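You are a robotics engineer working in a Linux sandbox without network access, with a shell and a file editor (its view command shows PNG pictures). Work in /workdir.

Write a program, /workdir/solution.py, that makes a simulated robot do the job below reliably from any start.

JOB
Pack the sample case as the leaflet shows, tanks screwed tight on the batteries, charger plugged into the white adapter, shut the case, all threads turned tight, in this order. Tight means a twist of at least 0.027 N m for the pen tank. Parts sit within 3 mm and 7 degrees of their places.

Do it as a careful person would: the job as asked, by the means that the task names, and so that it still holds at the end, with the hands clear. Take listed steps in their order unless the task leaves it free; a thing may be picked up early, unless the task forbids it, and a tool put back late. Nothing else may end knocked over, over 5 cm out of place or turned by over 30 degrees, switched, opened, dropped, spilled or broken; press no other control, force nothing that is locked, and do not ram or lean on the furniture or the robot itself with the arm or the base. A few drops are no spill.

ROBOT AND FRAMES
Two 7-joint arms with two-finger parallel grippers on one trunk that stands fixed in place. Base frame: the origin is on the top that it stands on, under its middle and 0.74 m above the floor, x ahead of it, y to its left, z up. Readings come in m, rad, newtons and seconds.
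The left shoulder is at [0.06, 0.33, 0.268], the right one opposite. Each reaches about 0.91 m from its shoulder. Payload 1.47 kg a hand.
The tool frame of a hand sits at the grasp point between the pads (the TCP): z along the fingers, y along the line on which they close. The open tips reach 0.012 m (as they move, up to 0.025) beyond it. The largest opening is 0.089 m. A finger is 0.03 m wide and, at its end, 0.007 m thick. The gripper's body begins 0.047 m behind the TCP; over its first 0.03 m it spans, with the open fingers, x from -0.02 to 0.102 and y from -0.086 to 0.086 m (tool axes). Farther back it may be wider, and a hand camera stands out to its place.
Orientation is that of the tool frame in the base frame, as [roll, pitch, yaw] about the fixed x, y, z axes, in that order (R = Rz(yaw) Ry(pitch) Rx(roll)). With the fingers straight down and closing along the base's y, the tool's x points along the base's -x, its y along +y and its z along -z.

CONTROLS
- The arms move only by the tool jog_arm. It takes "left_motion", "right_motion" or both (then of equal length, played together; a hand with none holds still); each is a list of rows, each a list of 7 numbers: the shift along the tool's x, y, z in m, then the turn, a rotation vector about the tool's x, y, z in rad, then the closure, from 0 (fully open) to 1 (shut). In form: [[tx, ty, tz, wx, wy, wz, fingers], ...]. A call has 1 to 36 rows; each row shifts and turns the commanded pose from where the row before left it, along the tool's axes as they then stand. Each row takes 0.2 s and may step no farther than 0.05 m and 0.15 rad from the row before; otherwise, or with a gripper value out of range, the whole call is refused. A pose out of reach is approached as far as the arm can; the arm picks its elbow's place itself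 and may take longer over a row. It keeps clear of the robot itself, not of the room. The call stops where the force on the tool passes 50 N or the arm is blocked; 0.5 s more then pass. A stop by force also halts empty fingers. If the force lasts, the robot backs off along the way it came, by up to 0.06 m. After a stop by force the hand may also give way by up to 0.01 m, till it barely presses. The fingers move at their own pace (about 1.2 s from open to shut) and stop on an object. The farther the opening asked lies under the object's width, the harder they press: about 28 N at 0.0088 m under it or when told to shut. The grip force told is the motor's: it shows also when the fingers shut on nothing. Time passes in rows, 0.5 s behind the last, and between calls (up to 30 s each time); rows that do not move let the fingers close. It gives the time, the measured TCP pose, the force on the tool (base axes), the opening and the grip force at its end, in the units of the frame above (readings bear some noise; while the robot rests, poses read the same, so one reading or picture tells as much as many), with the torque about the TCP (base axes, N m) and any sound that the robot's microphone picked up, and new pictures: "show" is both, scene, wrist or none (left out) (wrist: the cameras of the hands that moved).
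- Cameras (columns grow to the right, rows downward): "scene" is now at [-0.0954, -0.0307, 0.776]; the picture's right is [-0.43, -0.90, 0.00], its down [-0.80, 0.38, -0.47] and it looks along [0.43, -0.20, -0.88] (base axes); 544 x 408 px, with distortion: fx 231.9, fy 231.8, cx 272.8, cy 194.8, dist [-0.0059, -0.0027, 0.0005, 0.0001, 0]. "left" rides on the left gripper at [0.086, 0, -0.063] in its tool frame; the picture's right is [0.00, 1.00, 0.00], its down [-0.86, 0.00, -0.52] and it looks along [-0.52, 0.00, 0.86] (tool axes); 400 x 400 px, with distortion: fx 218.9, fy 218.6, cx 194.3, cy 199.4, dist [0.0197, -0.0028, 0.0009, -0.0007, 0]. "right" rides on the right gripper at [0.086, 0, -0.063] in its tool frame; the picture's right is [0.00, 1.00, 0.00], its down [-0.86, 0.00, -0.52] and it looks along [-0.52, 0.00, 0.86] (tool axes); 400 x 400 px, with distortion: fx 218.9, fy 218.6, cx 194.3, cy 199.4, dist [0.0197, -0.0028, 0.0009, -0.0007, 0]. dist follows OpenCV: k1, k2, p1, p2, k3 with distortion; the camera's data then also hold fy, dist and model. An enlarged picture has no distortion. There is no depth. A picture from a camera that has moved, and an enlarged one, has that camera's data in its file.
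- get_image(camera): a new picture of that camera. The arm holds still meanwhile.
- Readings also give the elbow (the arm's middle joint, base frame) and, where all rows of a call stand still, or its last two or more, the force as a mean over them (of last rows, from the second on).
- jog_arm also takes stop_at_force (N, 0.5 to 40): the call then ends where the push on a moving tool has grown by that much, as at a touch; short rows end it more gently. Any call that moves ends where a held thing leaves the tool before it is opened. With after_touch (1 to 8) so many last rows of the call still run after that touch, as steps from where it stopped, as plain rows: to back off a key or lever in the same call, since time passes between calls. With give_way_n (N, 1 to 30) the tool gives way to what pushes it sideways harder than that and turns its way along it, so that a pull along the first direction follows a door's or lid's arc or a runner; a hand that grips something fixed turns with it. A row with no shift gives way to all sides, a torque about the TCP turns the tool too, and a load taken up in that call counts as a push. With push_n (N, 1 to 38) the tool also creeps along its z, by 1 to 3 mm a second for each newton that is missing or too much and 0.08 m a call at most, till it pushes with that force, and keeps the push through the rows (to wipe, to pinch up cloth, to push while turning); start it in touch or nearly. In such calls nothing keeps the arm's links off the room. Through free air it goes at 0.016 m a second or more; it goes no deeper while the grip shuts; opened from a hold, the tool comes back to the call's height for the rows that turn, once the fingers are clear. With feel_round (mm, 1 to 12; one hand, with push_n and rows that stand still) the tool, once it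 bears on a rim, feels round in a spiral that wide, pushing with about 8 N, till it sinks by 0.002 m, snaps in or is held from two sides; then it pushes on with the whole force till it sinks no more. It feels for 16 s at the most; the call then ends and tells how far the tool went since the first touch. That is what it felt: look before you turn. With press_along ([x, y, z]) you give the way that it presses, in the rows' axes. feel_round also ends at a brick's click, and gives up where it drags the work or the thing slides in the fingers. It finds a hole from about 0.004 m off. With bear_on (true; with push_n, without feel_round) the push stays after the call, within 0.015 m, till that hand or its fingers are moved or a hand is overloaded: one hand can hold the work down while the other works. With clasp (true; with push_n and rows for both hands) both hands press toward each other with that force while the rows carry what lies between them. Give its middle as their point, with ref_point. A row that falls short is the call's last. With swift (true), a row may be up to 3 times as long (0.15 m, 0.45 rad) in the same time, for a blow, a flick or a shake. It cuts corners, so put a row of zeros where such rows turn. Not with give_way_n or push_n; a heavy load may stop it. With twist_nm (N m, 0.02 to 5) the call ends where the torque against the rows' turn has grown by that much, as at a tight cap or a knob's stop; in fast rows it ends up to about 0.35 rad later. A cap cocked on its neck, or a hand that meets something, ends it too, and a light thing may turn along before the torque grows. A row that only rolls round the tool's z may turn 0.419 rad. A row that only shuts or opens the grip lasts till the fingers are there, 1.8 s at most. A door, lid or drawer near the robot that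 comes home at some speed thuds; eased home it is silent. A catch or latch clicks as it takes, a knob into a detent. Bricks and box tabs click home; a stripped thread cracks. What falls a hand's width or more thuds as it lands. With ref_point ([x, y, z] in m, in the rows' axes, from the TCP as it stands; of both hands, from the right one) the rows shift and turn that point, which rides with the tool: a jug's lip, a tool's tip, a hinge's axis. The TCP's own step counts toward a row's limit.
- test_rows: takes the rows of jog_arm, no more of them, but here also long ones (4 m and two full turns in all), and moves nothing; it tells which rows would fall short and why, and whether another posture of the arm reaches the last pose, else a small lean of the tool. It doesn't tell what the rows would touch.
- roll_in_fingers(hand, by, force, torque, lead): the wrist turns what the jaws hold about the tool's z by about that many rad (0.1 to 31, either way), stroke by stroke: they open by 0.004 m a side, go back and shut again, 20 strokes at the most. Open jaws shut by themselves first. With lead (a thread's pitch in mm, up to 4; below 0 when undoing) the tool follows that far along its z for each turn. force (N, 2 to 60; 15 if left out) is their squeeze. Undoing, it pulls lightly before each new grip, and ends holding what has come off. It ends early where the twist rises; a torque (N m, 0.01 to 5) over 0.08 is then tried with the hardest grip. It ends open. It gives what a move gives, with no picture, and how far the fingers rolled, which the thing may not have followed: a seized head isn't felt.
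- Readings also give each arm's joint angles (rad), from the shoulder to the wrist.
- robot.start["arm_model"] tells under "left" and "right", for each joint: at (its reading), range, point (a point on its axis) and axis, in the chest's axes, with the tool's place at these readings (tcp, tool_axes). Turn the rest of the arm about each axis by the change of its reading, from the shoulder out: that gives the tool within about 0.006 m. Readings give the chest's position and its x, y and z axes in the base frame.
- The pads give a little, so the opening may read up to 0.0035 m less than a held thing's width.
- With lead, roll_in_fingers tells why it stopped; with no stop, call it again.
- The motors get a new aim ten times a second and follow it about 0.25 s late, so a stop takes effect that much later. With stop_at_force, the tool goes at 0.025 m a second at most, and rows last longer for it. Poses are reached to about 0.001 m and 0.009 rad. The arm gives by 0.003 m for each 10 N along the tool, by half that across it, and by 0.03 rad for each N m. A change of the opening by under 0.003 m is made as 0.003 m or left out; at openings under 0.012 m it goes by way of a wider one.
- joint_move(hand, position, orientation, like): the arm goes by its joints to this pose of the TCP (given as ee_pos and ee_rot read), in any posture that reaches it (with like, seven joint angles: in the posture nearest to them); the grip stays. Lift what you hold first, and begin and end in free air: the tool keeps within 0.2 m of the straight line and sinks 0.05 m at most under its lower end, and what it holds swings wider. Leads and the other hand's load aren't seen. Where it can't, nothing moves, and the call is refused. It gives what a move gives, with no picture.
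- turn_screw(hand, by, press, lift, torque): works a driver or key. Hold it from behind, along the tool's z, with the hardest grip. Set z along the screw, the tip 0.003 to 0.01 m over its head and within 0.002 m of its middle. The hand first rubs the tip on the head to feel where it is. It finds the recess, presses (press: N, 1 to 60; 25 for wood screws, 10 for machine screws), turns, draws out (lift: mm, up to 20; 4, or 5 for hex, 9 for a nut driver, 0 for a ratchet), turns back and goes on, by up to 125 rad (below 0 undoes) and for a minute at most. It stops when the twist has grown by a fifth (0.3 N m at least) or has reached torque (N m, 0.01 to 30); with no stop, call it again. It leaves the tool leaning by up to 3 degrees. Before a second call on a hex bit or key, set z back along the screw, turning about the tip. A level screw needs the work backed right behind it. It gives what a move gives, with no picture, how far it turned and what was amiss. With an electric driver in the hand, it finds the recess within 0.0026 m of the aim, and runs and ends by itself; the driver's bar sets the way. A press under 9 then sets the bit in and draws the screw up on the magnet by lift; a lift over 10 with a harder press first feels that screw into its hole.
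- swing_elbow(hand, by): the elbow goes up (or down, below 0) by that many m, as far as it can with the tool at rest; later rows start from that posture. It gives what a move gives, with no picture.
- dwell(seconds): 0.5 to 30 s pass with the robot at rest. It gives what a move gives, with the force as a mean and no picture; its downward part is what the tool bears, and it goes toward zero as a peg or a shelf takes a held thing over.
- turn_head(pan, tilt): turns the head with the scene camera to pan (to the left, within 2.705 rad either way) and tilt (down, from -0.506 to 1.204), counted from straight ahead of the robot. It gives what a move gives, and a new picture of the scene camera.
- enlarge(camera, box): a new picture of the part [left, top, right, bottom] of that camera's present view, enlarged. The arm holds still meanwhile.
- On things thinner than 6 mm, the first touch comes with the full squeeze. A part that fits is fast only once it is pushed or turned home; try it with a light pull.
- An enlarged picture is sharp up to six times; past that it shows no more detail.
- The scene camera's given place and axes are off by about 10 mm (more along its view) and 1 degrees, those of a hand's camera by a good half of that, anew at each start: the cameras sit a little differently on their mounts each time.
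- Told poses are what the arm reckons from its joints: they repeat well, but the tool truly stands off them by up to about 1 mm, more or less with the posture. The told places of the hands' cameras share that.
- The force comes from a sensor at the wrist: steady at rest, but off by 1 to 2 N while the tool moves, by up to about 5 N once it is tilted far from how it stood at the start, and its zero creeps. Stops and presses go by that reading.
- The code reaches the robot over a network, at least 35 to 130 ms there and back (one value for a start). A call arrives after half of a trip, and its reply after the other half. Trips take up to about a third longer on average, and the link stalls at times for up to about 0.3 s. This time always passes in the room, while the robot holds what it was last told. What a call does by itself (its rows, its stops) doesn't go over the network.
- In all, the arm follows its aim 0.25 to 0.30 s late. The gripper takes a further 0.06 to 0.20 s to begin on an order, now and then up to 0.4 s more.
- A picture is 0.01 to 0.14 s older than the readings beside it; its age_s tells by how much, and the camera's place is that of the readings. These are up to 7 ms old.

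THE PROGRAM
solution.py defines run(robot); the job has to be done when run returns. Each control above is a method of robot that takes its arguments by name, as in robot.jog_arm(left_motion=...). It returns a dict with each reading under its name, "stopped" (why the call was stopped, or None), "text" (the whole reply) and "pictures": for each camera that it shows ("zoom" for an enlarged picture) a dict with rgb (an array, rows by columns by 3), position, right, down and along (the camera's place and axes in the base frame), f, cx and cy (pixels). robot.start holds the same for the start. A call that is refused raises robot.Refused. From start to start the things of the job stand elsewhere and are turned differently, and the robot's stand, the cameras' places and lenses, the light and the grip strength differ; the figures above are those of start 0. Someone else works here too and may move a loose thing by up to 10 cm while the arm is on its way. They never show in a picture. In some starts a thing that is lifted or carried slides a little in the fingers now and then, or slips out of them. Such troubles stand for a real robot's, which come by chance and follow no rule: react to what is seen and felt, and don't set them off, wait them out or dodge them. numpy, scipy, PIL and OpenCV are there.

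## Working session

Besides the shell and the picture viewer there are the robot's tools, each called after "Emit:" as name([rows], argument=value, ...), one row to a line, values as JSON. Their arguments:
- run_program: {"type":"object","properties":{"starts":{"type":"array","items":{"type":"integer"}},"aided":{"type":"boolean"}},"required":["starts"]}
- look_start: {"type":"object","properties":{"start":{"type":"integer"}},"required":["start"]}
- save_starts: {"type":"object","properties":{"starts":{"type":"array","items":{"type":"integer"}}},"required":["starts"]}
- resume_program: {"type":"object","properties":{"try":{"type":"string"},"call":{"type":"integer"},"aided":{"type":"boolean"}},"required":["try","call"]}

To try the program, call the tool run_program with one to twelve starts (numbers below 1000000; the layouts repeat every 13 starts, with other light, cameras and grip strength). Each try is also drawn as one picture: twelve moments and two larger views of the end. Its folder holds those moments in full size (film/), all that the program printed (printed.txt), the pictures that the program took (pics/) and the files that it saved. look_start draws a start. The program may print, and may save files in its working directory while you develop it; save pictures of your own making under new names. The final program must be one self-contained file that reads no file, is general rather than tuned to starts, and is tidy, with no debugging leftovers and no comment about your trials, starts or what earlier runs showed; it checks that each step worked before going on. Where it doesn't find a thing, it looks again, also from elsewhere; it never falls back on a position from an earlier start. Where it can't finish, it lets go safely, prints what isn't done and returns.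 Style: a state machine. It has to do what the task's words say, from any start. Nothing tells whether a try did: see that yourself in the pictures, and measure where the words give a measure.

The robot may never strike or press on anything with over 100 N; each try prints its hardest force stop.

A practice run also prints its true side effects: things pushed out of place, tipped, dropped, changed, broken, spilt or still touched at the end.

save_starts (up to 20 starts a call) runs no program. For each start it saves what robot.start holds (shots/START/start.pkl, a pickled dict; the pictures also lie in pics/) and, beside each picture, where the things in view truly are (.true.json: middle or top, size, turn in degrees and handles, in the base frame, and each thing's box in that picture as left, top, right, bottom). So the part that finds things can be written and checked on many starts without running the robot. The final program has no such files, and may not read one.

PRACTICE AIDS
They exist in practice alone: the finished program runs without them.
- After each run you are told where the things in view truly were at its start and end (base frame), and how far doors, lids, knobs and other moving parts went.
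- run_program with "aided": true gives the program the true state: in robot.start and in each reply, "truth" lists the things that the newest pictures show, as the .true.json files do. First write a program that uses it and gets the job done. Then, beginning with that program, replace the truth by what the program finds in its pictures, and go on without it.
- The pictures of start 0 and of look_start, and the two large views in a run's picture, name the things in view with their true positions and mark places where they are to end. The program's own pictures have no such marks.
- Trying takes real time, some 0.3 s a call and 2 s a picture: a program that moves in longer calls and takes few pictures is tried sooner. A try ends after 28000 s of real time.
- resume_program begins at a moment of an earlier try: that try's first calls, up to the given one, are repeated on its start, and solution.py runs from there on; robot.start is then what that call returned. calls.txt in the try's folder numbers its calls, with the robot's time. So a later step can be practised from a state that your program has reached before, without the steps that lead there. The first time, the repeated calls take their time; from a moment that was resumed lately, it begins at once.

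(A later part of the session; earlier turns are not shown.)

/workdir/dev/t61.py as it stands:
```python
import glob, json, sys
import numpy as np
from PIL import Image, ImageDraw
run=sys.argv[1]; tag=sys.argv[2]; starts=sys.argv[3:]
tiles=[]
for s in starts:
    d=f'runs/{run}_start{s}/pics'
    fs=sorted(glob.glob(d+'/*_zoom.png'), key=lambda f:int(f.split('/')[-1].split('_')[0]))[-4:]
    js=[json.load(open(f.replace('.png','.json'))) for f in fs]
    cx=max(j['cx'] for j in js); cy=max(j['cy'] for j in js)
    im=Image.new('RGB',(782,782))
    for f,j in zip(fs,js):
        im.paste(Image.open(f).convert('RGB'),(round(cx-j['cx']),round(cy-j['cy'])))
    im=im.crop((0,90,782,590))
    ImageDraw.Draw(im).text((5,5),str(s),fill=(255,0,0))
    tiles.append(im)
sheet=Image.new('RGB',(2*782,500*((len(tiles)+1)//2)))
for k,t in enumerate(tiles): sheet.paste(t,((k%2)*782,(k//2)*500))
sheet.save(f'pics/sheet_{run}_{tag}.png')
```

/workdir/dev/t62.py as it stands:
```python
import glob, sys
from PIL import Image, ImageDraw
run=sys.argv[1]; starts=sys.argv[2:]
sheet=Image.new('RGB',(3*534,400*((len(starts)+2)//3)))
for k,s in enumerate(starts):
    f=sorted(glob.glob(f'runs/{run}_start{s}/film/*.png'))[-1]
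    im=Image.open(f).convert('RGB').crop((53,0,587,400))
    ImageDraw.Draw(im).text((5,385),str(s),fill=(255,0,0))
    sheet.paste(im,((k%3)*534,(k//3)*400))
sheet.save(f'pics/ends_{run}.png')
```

Emit:
run_program(starts=[132,133,134,135,136,137,138,139,140,141,142,143])

```text
start 132: the program ran to its end; ended at 948 s after 592 calls; force stops 0; side effects: none; picture: runs/048_start132/film.png
truly, at the start (base frame, m): sample case middle [0.277, -0.225, 0.013], turned 58.0 degrees; white pen battery middle [0.4, -0.577, 0.02], turned 165.0 degrees; purple pen battery middle [0.352, -0.564, 0.02], turned 165.0 degrees; tobacco sample bottle middle [0.231, -0.585, 0.02], turned -105.0 degrees; menthol sample bottle middle [0.257, -0.488, 0.02], turned -105.0 degrees; cherry sample bottle middle [0.244, -0.537, 0.02], turned -105.0 degrees; white mains adapter middle [0.141, 0.022, 0.02], turned 84.0 degrees; car adapter middle [0.147, 0.121, 0.02], turned 174.0 degrees; seal tin middle [0.304, 0.136, 0.014], turned 84.0 degrees; pen tank middle [0.337, 0.021, 0.02], turned 174.0 degrees; pen tank middle [0.287, 0.026, 0.02], turned 174.0 degrees; plug-in charger middle [0.215, 0.015, 0.02], turned 84.0 degrees; sample case lid middle [0.177, -0.163, 0.113], turned to 97.3 degrees (shut 0.0, open 100.0); parts board middle [0.239, 0.088, 0.009], turned 84.0 degrees; parts board middle [0.29, -0.58, 0.009], turned 75.0 degrees
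truly, at the end (base frame, m): sample case middle [0.277, -0.225, 0.013], turned 58.0 degrees; tobacco sample bottle middle [0.191, -0.29, 0.026], turned -122.0 degrees; menthol sample bottle middle [0.211, -0.257, 0.026], turned -122.0 degrees; vanilla sample bottle middle [0.232, -0.225, 0.026], turned -122.0 degrees; seal tin middle [0.288, -0.114, 0.029], turned 53.0 degrees; pen tank middle [0.331, -0.261, 0.025], turned -32.0 degrees; parts board middle [0.29, -0.58, 0.009], turned 75.0 degrees; sample case leaflet middle [-0.046, -0.633, 0.133], turned 88.0 degrees
truly, parts that move: sample case lid turns from 0 (shut) to 100 (open) degrees: 97.3 at the start, -0 to 97.6 on the way, -0 at the end
The case is packed and shut.

start 133: the program ran to its end; ended at 978 s after 633 calls; force stops 0; side effects: none; picture: runs/048_start133/film.png
truly, at the start (base frame, m): sample case middle [0.281, -0.243, 0.013], turned 84.0 degrees; white pen battery middle [0.332, -0.58, 0.02], turned 152.0 degrees; purple pen battery middle [0.288, -0.557, 0.02], turned 152.0 degrees; vanilla sample bottle middle [0.143, -0.593, 0.02], turned -118.0 degrees; white mains adapter middle [0.162, -0.039, 0.02], turned 92.0 degrees; car adapter middle [0.153, 0.06, 0.02], turned -178.0 degrees; seal tin middle [0.307, 0.097, 0.014], turned 92.0 degrees; pen tank middle [0.356, -0.013, 0.02], turned -178.0 degrees; pen tank middle [0.306, -0.015, 0.02], turned -178.0 degrees; plug-in charger middle [0.236, -0.036, 0.02], turned 92.0 degrees; parts board middle [0.249, 0.04, 0.009], turned 92.0 degrees; sample case lid middle [0.16, -0.229, 0.112], turned to 100.0 degrees (shut 0.0, open 100.0); parts board middle [0.225, -0.558, 0.009], turned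 62.0 degrees
truly, at the end (base frame, m): sample case middle [0.281, -0.243, 0.013], turned 84.0 degrees; tobacco sample bottle middle [0.231, -0.338, 0.026], turned -96.0 degrees; menthol sample bottle middle [0.236, -0.3, 0.026], turned -96.0 degrees; vanilla sample bottle middle [0.239, -0.262, 0.026], turned -96.0 degrees; seal tin middle [0.242, -0.137, 0.029], turned 85.0 degrees; pen tank middle [0.344, -0.251, 0.025], turned -6.0 degrees; pen tank middle [0.313, -0.248, 0.025], turned -6.0 degrees; parts board middle [0.225, -0.558, 0.009], turned 62.0 degrees
truly, parts that move: sample case lid turns from 0 (shut) to 100 (open) degrees: 100 at the start, -0 to 100 on the way, -0 at the end
PLACE: the coil 1 slipped out of the left hand
The case is packed and shut.

start 134: the program ran to its end; ended at 903 s after 601 calls; force stops 0; side effects: none; picture: runs/048_start134/film.png
truly, at the start (base frame, m): sample case middle [0.253, -0.228, 0.013], turned 96.0 degrees; purple pen battery middle [0.259, -0.523, 0.02], turned 164.0 degrees; tobacco sample bottle middle [0.138, -0.542, 0.02], turned -106.0 degrees; menthol sample bottle middle [0.166, -0.445, 0.02], turned -106.0 degrees; vanilla sample bottle middle [0.124, -0.59, 0.02], turned -106.0 degrees; cherry sample bottle middle [0.152, -0.493, 0.02], turned -106.0 degrees; white mains adapter middle [0.126, 0.004, 0.02], turned 84.0 degrees; car adapter middle [0.131, 0.103, 0.02], turned 174.0 degrees; spare coil middle [0.196, 0.073, 0.02], turned 84.0 degrees; spare coil middle [0.199, 0.112, 0.02], turned 84.0 degrees; spare coil middle [0.203, 0.152, 0.02], turned 84.0 degrees; seal tin middle [0.289, 0.119, 0.014], turned 84.0 degrees; pen tank middle [0.322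, 0.003, 0.02], turned 174.0 degrees; pen tank middle [0.273, 0.008, 0.02], turned 174.0 degrees; plug-in charger middle [0.2, -0.003, 0.02], turned 84.0 degrees; sample case leaflet middle [-0.092, -0.635, 0.133], turned 85.0 degrees
truly, at the end (base frame, m): sample case middle [0.253, -0.228, 0.013], turned 96.0 degrees; tobacco sample bottle middle [0.224, -0.331, 0.026], turned -84.0 degrees; menthol sample bottle middle [0.221, -0.294, 0.026], turned -84.0 degrees; vanilla sample bottle middle [0.217, -0.256, 0.026], turned -84.0 degrees; cherry sample bottle middle [0.212, -0.218, 0.026], turned -84.0 degrees; seal tin middle [0.193, -0.132, 0.029], turned 90.0 degrees; pen tank middle [0.317, -0.223, 0.025], turned 6.0 degrees; pen tank middle [0.285, -0.226, 0.025], turned 6.0 degrees; plug-in charger middle [0.224, -0.173, 0.027], turned 96.0 degrees; parts board middle [0.197, -0.538, 0.009], turned 74.0 degrees
truly, parts that move: sample case lid turns from 0 (shut) to 100 (open) degrees: 97.1 at the start, -0 to 97.4 on the way, -0 at the end
The case is packed and shut.

start 135: the program ran to its end; ended at 896 s after 588 calls; force stops 0; side effects: none; picture: runs/048_start135/film.png
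truly, at the start (base frame, m): sample case middle [0.268, -0.283, 0.013], turned 94.0 degrees; white pen battery middle [0.319, -0.595, 0.02], turned 162.0 degrees; purple pen battery middle [0.272, -0.58, 0.02], turned 162.0 degrees; tobacco sample bottle middle [0.15, -0.594, 0.02], turned -108.0 degrees; menthol sample bottle middle [0.181, -0.499, 0.02], turned -108.0 degrees; vanilla sample bottle middle [0.135, -0.641, 0.02], turned -108.0 degrees; cherry sample bottle middle [0.166, -0.546, 0.02], turned -108.0 degrees; white mains adapter middle [0.144, -0.022, 0.02], turned 81.0 degrees; car adapter middle [0.154, 0.077, 0.02], turned 171.0 degrees; spare coil middle [0.217, 0.043, 0.02], turned 81.0 degrees; spare coil middle [0.223, 0.083, 0.02], turned 81.0 degrees; spare coil middle [0.229, 0.122, 0.02], turned 81.0 degrees; seal tin middle [0.312, 0.084, 0.014], turned 81.0 degrees; pen tank middle [0.34, -0.033, 0.02], turned 171.0 degrees; pen tank middle [0.29, -0.025, 0.02], turned 171.0 degrees; plug-in charger middle [0.218, -0.033, 0.02], turned 81.0 degrees
truly, at the end (base frame, m): sample case middle [0.268, -0.283, 0.013], turned 94.0 degrees; tobacco sample bottle middle [0.235, -0.386, 0.026], turned -87.0 degrees; menthol sample bottle middle [0.233, -0.348, 0.026], turned -86.0 degrees; vanilla sample bottle middle [0.23, -0.31, 0.026], turned -86.0 degrees; spare coil middle [0.327, -0.198, 0.03], turned -5.0 degrees; spare coil middle [0.328, -0.223, 0.03], turned -5.0 degrees; seal tin middle [0.211, -0.186, 0.029], turned 85.0 degrees; pen tank middle [0.299, -0.283, 0.025], turned 3.0 degrees; pen tank middle [0.332, -0.282, 0.025], turned 3.0 degrees; plug-in charger middle [0.242, -0.227, 0.027], turned 93.0 degrees; parts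 board middle [0.21, -0.592, 0.009], turned 72.0 degrees
The case is packed and shut.

start 136: the program ran to its end; ended at 897 s after 570 calls; force stops 0; side effects: none; picture: runs/048_start136/film.png
truly, at the start (base frame, m): sample case middle [0.281, -0.251, 0.013], turned 115.0 degrees; white pen battery middle [0.301, -0.567, 0.02], turned 166.0 degrees; purple pen battery middle [0.253, -0.555, 0.02], turned 166.0 degrees; menthol sample bottle middle [0.157, -0.48, 0.02], turned -104.0 degrees; cherry sample bottle middle [0.145, -0.528, 0.02], turned -104.0 degrees; white mains adapter middle [0.162, 0.0, 0.02], turned 88.0 degrees; car adapter middle [0.161, 0.099, 0.02], turned 178.0 degrees; spare coil middle [0.227, 0.072, 0.02], turned 88.0 degrees; spare coil middle [0.228, 0.112, 0.02], turned 88.0 degrees; spare coil middle [0.23, 0.152, 0.02], turned 88.0 degrees; seal tin middle [0.317, 0.124, 0.014], turned 88.0 degrees; pen tank middle [0.358, 0.011, 0.02], turned 178.0 degrees; pen tank middle [0.308, 0.013, 0.02], turned 178.0 degrees; plug-in charger middle [0.236, -0.003, 0.02], turned 88.0 degrees; sample case lid middle [0.17, -0.302, 0.112], turned to 100.0 degrees (shut 0.0, open 100.0); parts board middle [0.255, 0.071, 0.009], turned 88.0 degrees
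truly, at the end (base frame, m): sample case middle [0.281, -0.251, 0.013], turned 115.0 degrees; tobacco sample bottle middle [0.287, -0.358, 0.026], turned -65.0 degrees; menthol sample bottle middle [0.271, -0.325, 0.026], turned -65.0 degrees; vanilla sample bottle middle [0.255, -0.29, 0.026], turned -65.0 degrees; cherry sample bottle middle [0.24, -0.255, 0.026], turned -65.0 degrees; seal tin middle [0.192, -0.18, 0.029], turned 113.0 degrees; pen tank middle [0.339, -0.226, 0.025], turned 25.0 degrees; parts board middle [0.192, -0.571, 0.009], turned 76.0 degrees
truly, parts that move: sample case lid turns from 0 (shut) to 100 (open) degrees: 100 at the start, 100 to 100 on the way, 100 at the end
The case is packed and shut.

start 137: the program ran to its end; ended at 927 s after 593 calls; force stops 0; side effects: none; picture: runs/048_start137/film.png
truly, at the start (base frame, m): sample case middle [0.3, -0.206, 0.013], turned 88.0 degrees; white pen battery middle [0.353, -0.453, 0.02], turned -175.0 degrees; purple pen battery middle [0.303, -0.458, 0.02], turned -175.0 degrees; tobacco sample bottle middle [0.198, -0.519, 0.02], turned -85.0 degrees; menthol sample bottle middle [0.188, -0.42, 0.02], turned -85.0 degrees; vanilla sample bottle middle [0.203, -0.569, 0.02], turned -85.0 degrees; cherry sample bottle middle [0.193, -0.469, 0.02], turned -85.0 degrees; white mains adapter middle [0.154, 0.009, 0.02], turned 96.0 degrees; car adapter middle [0.139, 0.107, 0.02], turned -174.0 degrees; spare coil middle [0.208, 0.09, 0.02], turned 96.0 degrees; spare coil middle [0.204, 0.13, 0.02], turned 96.0 degrees; spare coil middle [0.199, 0.169, 0.02], turned 96.0 degrees; seal tin middle [0.289, 0.154, 0.014], turned 96.0 degrees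; pen tank middle [0.346, 0.048, 0.02], turned -174.0 degrees; pen tank middle [0.296, 0.042, 0.02], turned -174.0 degrees; plug-in charger middle [0.228, 0.016, 0.02], turned 96.0 degrees
truly, at the end (base frame, m): sample case middle [0.3, -0.206, 0.013], turned 88.0 degrees; tobacco sample bottle middle [0.259, -0.305, 0.026], turned -92.0 degrees; menthol sample bottle middle [0.26, -0.267, 0.026], turned -92.0 degrees; vanilla sample bottle middle [0.26, -0.229, 0.026], turned -92.0 degrees; seal tin middle [0.253, -0.104, 0.029], turned 94.0 degrees; pen tank middle [0.364, -0.21, 0.025], turned -2.0 degrees; pen tank middle [0.333, -0.209, 0.025], turned -2.0 degrees; plug-in charger middle [0.28, -0.147, 0.027], turned 88.0 degrees; parts board middle [0.252, -0.494, 0.009], turned 95.0 degrees; sample case leaflet middle [-0.051, -0.613, 0.133], turned 87.0 degrees
The case is packed and shut.

start 138: the program ran to its end; ended at 920 s after 591 calls; force stops 0; side effects: none; picture: runs/048_start138/film.png
truly, at the start (base frame, m): sample case middle [0.262, -0.259, 0.013], turned 99.0 degrees; white pen battery middle [0.402, -0.574, 0.02], turned 171.0 degrees; purple pen battery middle [0.352, -0.566, 0.02], turned 171.0 degrees; tobacco sample bottle middle [0.235, -0.6, 0.02], turned -99.0 degrees; menthol sample bottle middle [0.25, -0.501, 0.02], turned -99.0 degrees; vanilla sample bottle middle [0.227, -0.649, 0.02], turned -99.0 degrees; cherry sample bottle middle [0.242, -0.55, 0.02], turned -99.0 degrees; white mains adapter middle [0.224, -0.063, 0.02], turned 93.0 degrees; car adapter middle [0.213, 0.035, 0.02], turned -177.0 degrees; seal tin middle [0.366, 0.076, 0.014], turned 93.0 degrees; pen tank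 middle [0.417, -0.033, 0.02], turned -177.0 degrees; pen tank middle [0.367, -0.036, 0.02], turned -177.0 degrees; plug-in charger middle [0.298, -0.059, 0.02], turned 93.0 degrees; sample case leaflet middle [-0.087, -0.625, 0.133], turned 91.0 degrees; parts board middle [0.309, 0.017, 0.009], turned 93.0 degrees; sample case lid middle [0.185, -0.272, 0.117], turned to 72.3 degrees (shut 0.0, open 100.0)
truly, at the end (base frame, m): sample case middle [0.262, -0.259, 0.013], turned 99.0 degrees; tobacco sample bottle middle [0.239, -0.364, 0.026], turned -81.0 degrees; menthol sample bottle middle [0.233, -0.327, 0.026], turned -81.0 degrees; vanilla sample bottle middle [0.227, -0.289, 0.026], turned -80.0 degrees; seal tin middle [0.197, -0.167, 0.029], turned 102.0 degrees; pen tank middle [0.325, -0.25, 0.025], turned 9.0 degrees; pen tank middle [0.294, -0.255, 0.025], turned 9.0 degrees; plug-in charger middle [0.231, -0.205, 0.027], turned 99.0 degrees; parts board middle [0.293, -0.588, 0.009], turned 81.0 degrees
truly, parts that move: sample case lid turns from 0 (shut) to 100 (open) degrees: 72.3 at the start, -0 to 94.8 on the way, -0 at the end
The case is packed and shut.

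start 139: the program ran to its end; ended at 885 s after 573 calls; force stops 0; side effects: none; picture: runs/048_start139/film.png
truly, at the start (base frame, m): sample case middle [0.301, -0.258, 0.013], turned 77.0 degrees; white pen battery middle [0.329, -0.518, 0.02], turned -156.0 degrees; purple pen battery middle [0.283, -0.538, 0.02], turned -156.0 degrees; tobacco sample bottle middle [0.203, -0.631, 0.02], turned -66.0 degrees; menthol sample bottle middle [0.162, -0.54, 0.02], turned -66.0 degrees; vanilla sample bottle middle [0.224, -0.676, 0.02], turned -66.0 degrees; cherry sample bottle middle [0.183, -0.585, 0.02], turned -66.0 degrees; white mains adapter middle [0.136, 0.028, 0.02], turned 82.0 degrees; car adapter middle [0.144, 0.127, 0.02], turned 172.0 degrees; spare coil middle [0.208, 0.094, 0.02], turned 82.0 degrees; spare coil middle [0.213, 0.134, 0.02], turned 82.0 degrees; spare coil middle [0.218, 0.173, 0.02], turned 82.0 degrees; seal tin middle [0.302, 0.137, 0.014], turned 82.0 degrees; pen tank middle [0.332, 0.02, 0.02], turned 172.0 degrees; pen tank middle [0.282, 0.027, 0.02], turned 172.0 degrees; plug-in charger middle [0.21, 0.018, 0.02], turned 82.0 degrees
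truly, at the end (base frame, m): sample case middle [0.301, -0.258, 0.013], turned 77.0 degrees; tobacco sample bottle middle [0.24, -0.347, 0.026], turned -103.0 degrees; menthol sample bottle middle [0.25, -0.309, 0.026], turned -103.0 degrees; vanilla sample bottle middle [0.258, -0.272, 0.026], turned -103.0 degrees; cherry sample bottle middle [0.266, -0.235, 0.026], turned -103.0 degrees; seal tin middle [0.277, -0.148, 0.029], turned 70.0 degrees; pen tank middle [0.363, -0.274, 0.025], turned -13.0 degrees; parts board middle [0.246, -0.589, 0.009], turned 114.0 degrees; sample case leaflet middle [-0.047, -0.612, 0.133], turned 86.0 degrees
The case is packed and shut.

start 140: the program ran to its end; ended at 894 s after 577 calls; force stops 0; side effects: none; picture: runs/048_start140/film.png
truly, at the start (base frame, m): sample case middle [0.296, -0.229, 0.013], turned 74.0 degrees; white pen battery middle [0.325, -0.518, 0.02], turned -157.0 degrees; purple pen battery middle [0.279, -0.537, 0.02], turned -157.0 degrees; tobacco sample bottle middle [0.196, -0.627, 0.02], turned -67.0 degrees; menthol sample bottle middle [0.158, -0.535, 0.02], turned -67.0 degrees; vanilla sample bottle middle [0.216, -0.673, 0.02], turned -67.0 degrees; cherry sample bottle middle [0.177, -0.581, 0.02], turned -67.0 degrees; white mains adapter middle [0.166, 0.027, 0.02], turned 68.0 degrees; car adapter middle [0.199, 0.12, 0.02], turned 158.0 degrees; spare coil middle [0.252, 0.073, 0.02], turned 68.0 degrees; spare coil middle [0.267, 0.11, 0.02], turned 68.0 degrees; spare coil middle [0.282, 0.147, 0.02], turned 68.0 degrees; seal tin middle [0.354, 0.09, 0.014], turned 68.0 degrees; pen tank middle [0.353, -0.03, 0.02], turned 158.0 degrees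; pen tank middle [0.307, -0.011, 0.02], turned 158.0 degrees; plug-in charger middle [0.234, -0.001, 0.02], turned 68.0 degrees
truly, at the end (base frame, m): sample case middle [0.296, -0.229, 0.013], turned 74.0 degrees; tobacco sample bottle middle [0.231, -0.314, 0.026], turned -106.0 degrees; menthol sample bottle middle [0.241, -0.278, 0.026], turned -107.0 degrees; vanilla sample bottle middle [0.251, -0.241, 0.026], turned -106.0 degrees; seal tin middle [0.277, -0.119, 0.029], turned 51.0 degrees; pen tank middle [0.326, -0.24, 0.025], turned -17.0 degrees; pen tank middle [0.357, -0.249, 0.025], turned -17.0 degrees; parts board middle [0.24, -0.587, 0.009], turned 113.0 degrees; sample case leaflet middle [-0.047, -0.618, 0.133], turned 92.0 degrees
The case is packed and shut.

start 141: the program ran to its end; ended at 1016 s after 649 calls; force stops 0; side effects: none; picture: runs/048_start141/film.png
truly, at the start (base frame, m): sample case middle [0.276, -0.28, 0.013], turned 85.0 degrees; white pen battery middle [0.334, -0.551, 0.02], turned -178.0 degrees; purple pen battery middle [0.284, -0.553, 0.02], turned -178.0 degrees; tobacco sample bottle middle [0.175, -0.608, 0.02], turned -88.0 degrees; menthol sample bottle middle [0.171, -0.508, 0.02], turned -88.0 degrees; vanilla sample bottle middle [0.176, -0.658, 0.02], turned -88.0 degrees; cherry sample bottle middle [0.173, -0.558, 0.02], turned -88.0 degrees; white mains adapter middle [0.156, -0.053, 0.02], turned 105.0 degrees; car adapter middle [0.126, 0.041, 0.02], turned -165.0 degrees; spare coil middle [0.187, 0.074, 0.02], turned 105.0 degrees; spare coil middle [0.176, 0.113, 0.02], turned 105.0 degrees; seal tin middle [0.268, 0.111, 0.014], turned 105.0 degrees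; pen tank middle [0.34, 0.015, 0.02], turned -165.0 degrees; pen tank middle [0.291, 0.002, 0.02], turned -165.0 degrees; plug-in charger middle [0.228, -0.034, 0.02], turned 105.0 degrees; sample case leaflet middle [-0.029, -0.624, 0.133], turned 89.0 degrees
truly, at the end (base frame, m): sample case middle [0.276, -0.28, 0.013], turned 85.0 degrees; tobacco sample bottle middle [0.229, -0.377, 0.026], turned -94.0 degrees; menthol sample bottle middle [0.232, -0.339, 0.026], turned -94.0 degrees; vanilla sample bottle middle [0.234, -0.301, 0.026], turned -95.0 degrees; pen tank middle [0.34, -0.287, 0.025], turned -5.0 degrees; parts board middle [0.23, -0.586, 0.009], turned 92.0 degrees; sample case leaflet middle [-0.029, -0.624, 0.133], turned 89.0 degrees
truly, parts that move: sample case lid turns from 0 (shut) to 100 (open) degrees: 96.3 at the start, -0 to 96.6 on the way, -0 at the end
PLACE: the coil 1 slipped out of the left hand
The case is packed and shut.

start 142: the program ran to its end; ended at 880 s after 569 calls; force stops 0; side effects: none; picture: runs/048_start142/film.png
truly, at the start (base frame, m): sample case middle [0.277, -0.243, 0.013], turned 90.0 degrees; white pen battery middle [0.285, -0.481, 0.02], turned -174.0 degrees; purple pen battery middle [0.235, -0.486, 0.02], turned -174.0 degrees; tobacco sample bottle middle [0.13, -0.549, 0.02], turned -84.0 degrees; menthol sample bottle middle [0.12, -0.449, 0.02], turned -84.0 degrees; vanilla sample bottle middle [0.135, -0.598, 0.02], turned -84.0 degrees; cherry sample bottle middle [0.125, -0.499, 0.02], turned -84.0 degrees; white mains adapter middle [0.14, -0.006, 0.02], turned 92.0 degrees; car adapter middle [0.132, 0.092, 0.02], turned -178.0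 degrees; spare coil middle [0.199, 0.071, 0.02], turned 92.0 degrees; spare coil middle [0.198, 0.111, 0.02], turned 92.0 degrees; spare coil middle [0.196, 0.151, 0.02], turned 92.0 degrees; seal tin middle [0.285, 0.13, 0.014], turned 92.0 degrees; pen tank middle [0.335, 0.02, 0.02], turned -178.0 degrees; pen tank middle [0.285, 0.018, 0.02], turned -178.0 degrees; plug-in charger middle [0.214, -0.003, 0.02], turned 92.0 degrees
truly, at the end (base frame, m): sample case middle [0.277, -0.243, 0.013], turned 90.0 degrees; tobacco sample bottle middle [0.239, -0.343, 0.026], turned -90.0 degrees; menthol sample bottle middle [0.239, -0.305, 0.026], turned -90.0 degrees; vanilla sample bottle middle [0.238, -0.267, 0.026], turned -89.0 degrees; cherry sample bottle middle [0.238, -0.229, 0.026], turned -90.0 degrees; seal tin middle [0.227, -0.143, 0.029], turned 92.0 degrees; pen tank middle [0.341, -0.244, 0.025], turned 1.0 degrees; parts board middle [0.184, -0.523, 0.009], turned 96.0 degrees
The case is packed and shut.

start 143: the program ran to its end; ended at 962 s after 599 calls; force stops 0; side effects: none; picture: runs/048_start143/film.png
truly, at the start (base frame, m): sample case middle [0.294, -0.224, 0.013], turned 75.0 degrees; white pen battery middle [0.31, -0.514, 0.02], turned -157.0 degrees; purple pen battery middle [0.264, -0.534, 0.02], turned -157.0 degrees; cherry sample bottle middle [0.162, -0.579, 0.02], turned -67.0 degrees; white mains adapter middle [0.178, -0.044, 0.02], turned 93.0 degrees; car adapter middle [0.168, 0.054, 0.02], turned -177.0 degrees; spare coil middle [0.236, 0.034, 0.02], turned 93.0 degrees; spare coil middle [0.234, 0.074, 0.02], turned 93.0 degrees; spare coil middle [0.232, 0.114, 0.02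], turned 93.0 degrees; seal tin middle [0.321, 0.093, 0.014], turned 93.0 degrees; pen tank middle [0.372, -0.016, 0.02], turned -177.0 degrees; pen tank middle [0.322, -0.018, 0.02], turned -177.0 degrees; plug-in charger middle [0.252, -0.04, 0.02], turned 93.0 degrees; parts board middle [0.264, 0.035, 0.009], turned 93.0 degrees; sample case lid middle [0.179, -0.194, 0.113], turned to 98.0 degrees (shut 0.0, open 100.0)
truly, at the end (base frame, m): sample case middle [0.294, -0.224, 0.013], turned 75.0 degrees; tobacco sample bottle middle [0.231, -0.31, 0.026], turned -105.0 degrees; menthol sample bottle middle [0.241, -0.274, 0.026], turned -105.0 degrees; vanilla sample bottle middle [0.25, -0.238, 0.026], turned -105.0 degrees; seal tin middle [0.272, -0.114, 0.029], turned 78.0 degrees; pen tank middle [0.356, -0.243, 0.025], turned -15.0 degrees; pen tank middle [0.325, -0.234, 0.025], turned -15.0 degrees; parts board middle [0.226, -0.584, 0.009], turned 113.0 degrees; sample case leaflet middle [-0.059, -0.635, 0.133], turned 91.0 degrees
truly, parts that move: sample case lid turns from 0 (shut) to 100 (open) degrees: 98 at the start, 98 to 98.3 on the way, 98.3 at the end
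The case is packed and shut.
```

```bash
cd /workdir; python3 dev/t62.py 048 $(seq 132 143); python3 dev/t61.py 048 a 132 133 134 135 136 137; python3 dev/t61.py 048 b 138 139 140 141 142 143; tail -12 runs/048_start143/calls.txt; tail -3 runs/048_start136/calls.txt; cat dev/mk.sh
```

```text
588 928.9 s enlarge
589 929.0 s enlarge
590 933.9 s jog_arm
591 935.6 s joint_move
592 936.7 s joint_move
593 939.1 s jog_arm
594 951.5 s jog_arm
595 954.0 s jog_arm
596 956.1 s jog_arm
597 958.0 s jog_arm
598 960.5 s joint_move
599 962.3 s joint_move
568 893.8 s joint_move
569 895.9 s joint_move
570 897.5 s joint_move
#!/bin/sh
cd /workdir; cat src/*.py "$@" > solution.py; python3 -m py_compile solution.py
```

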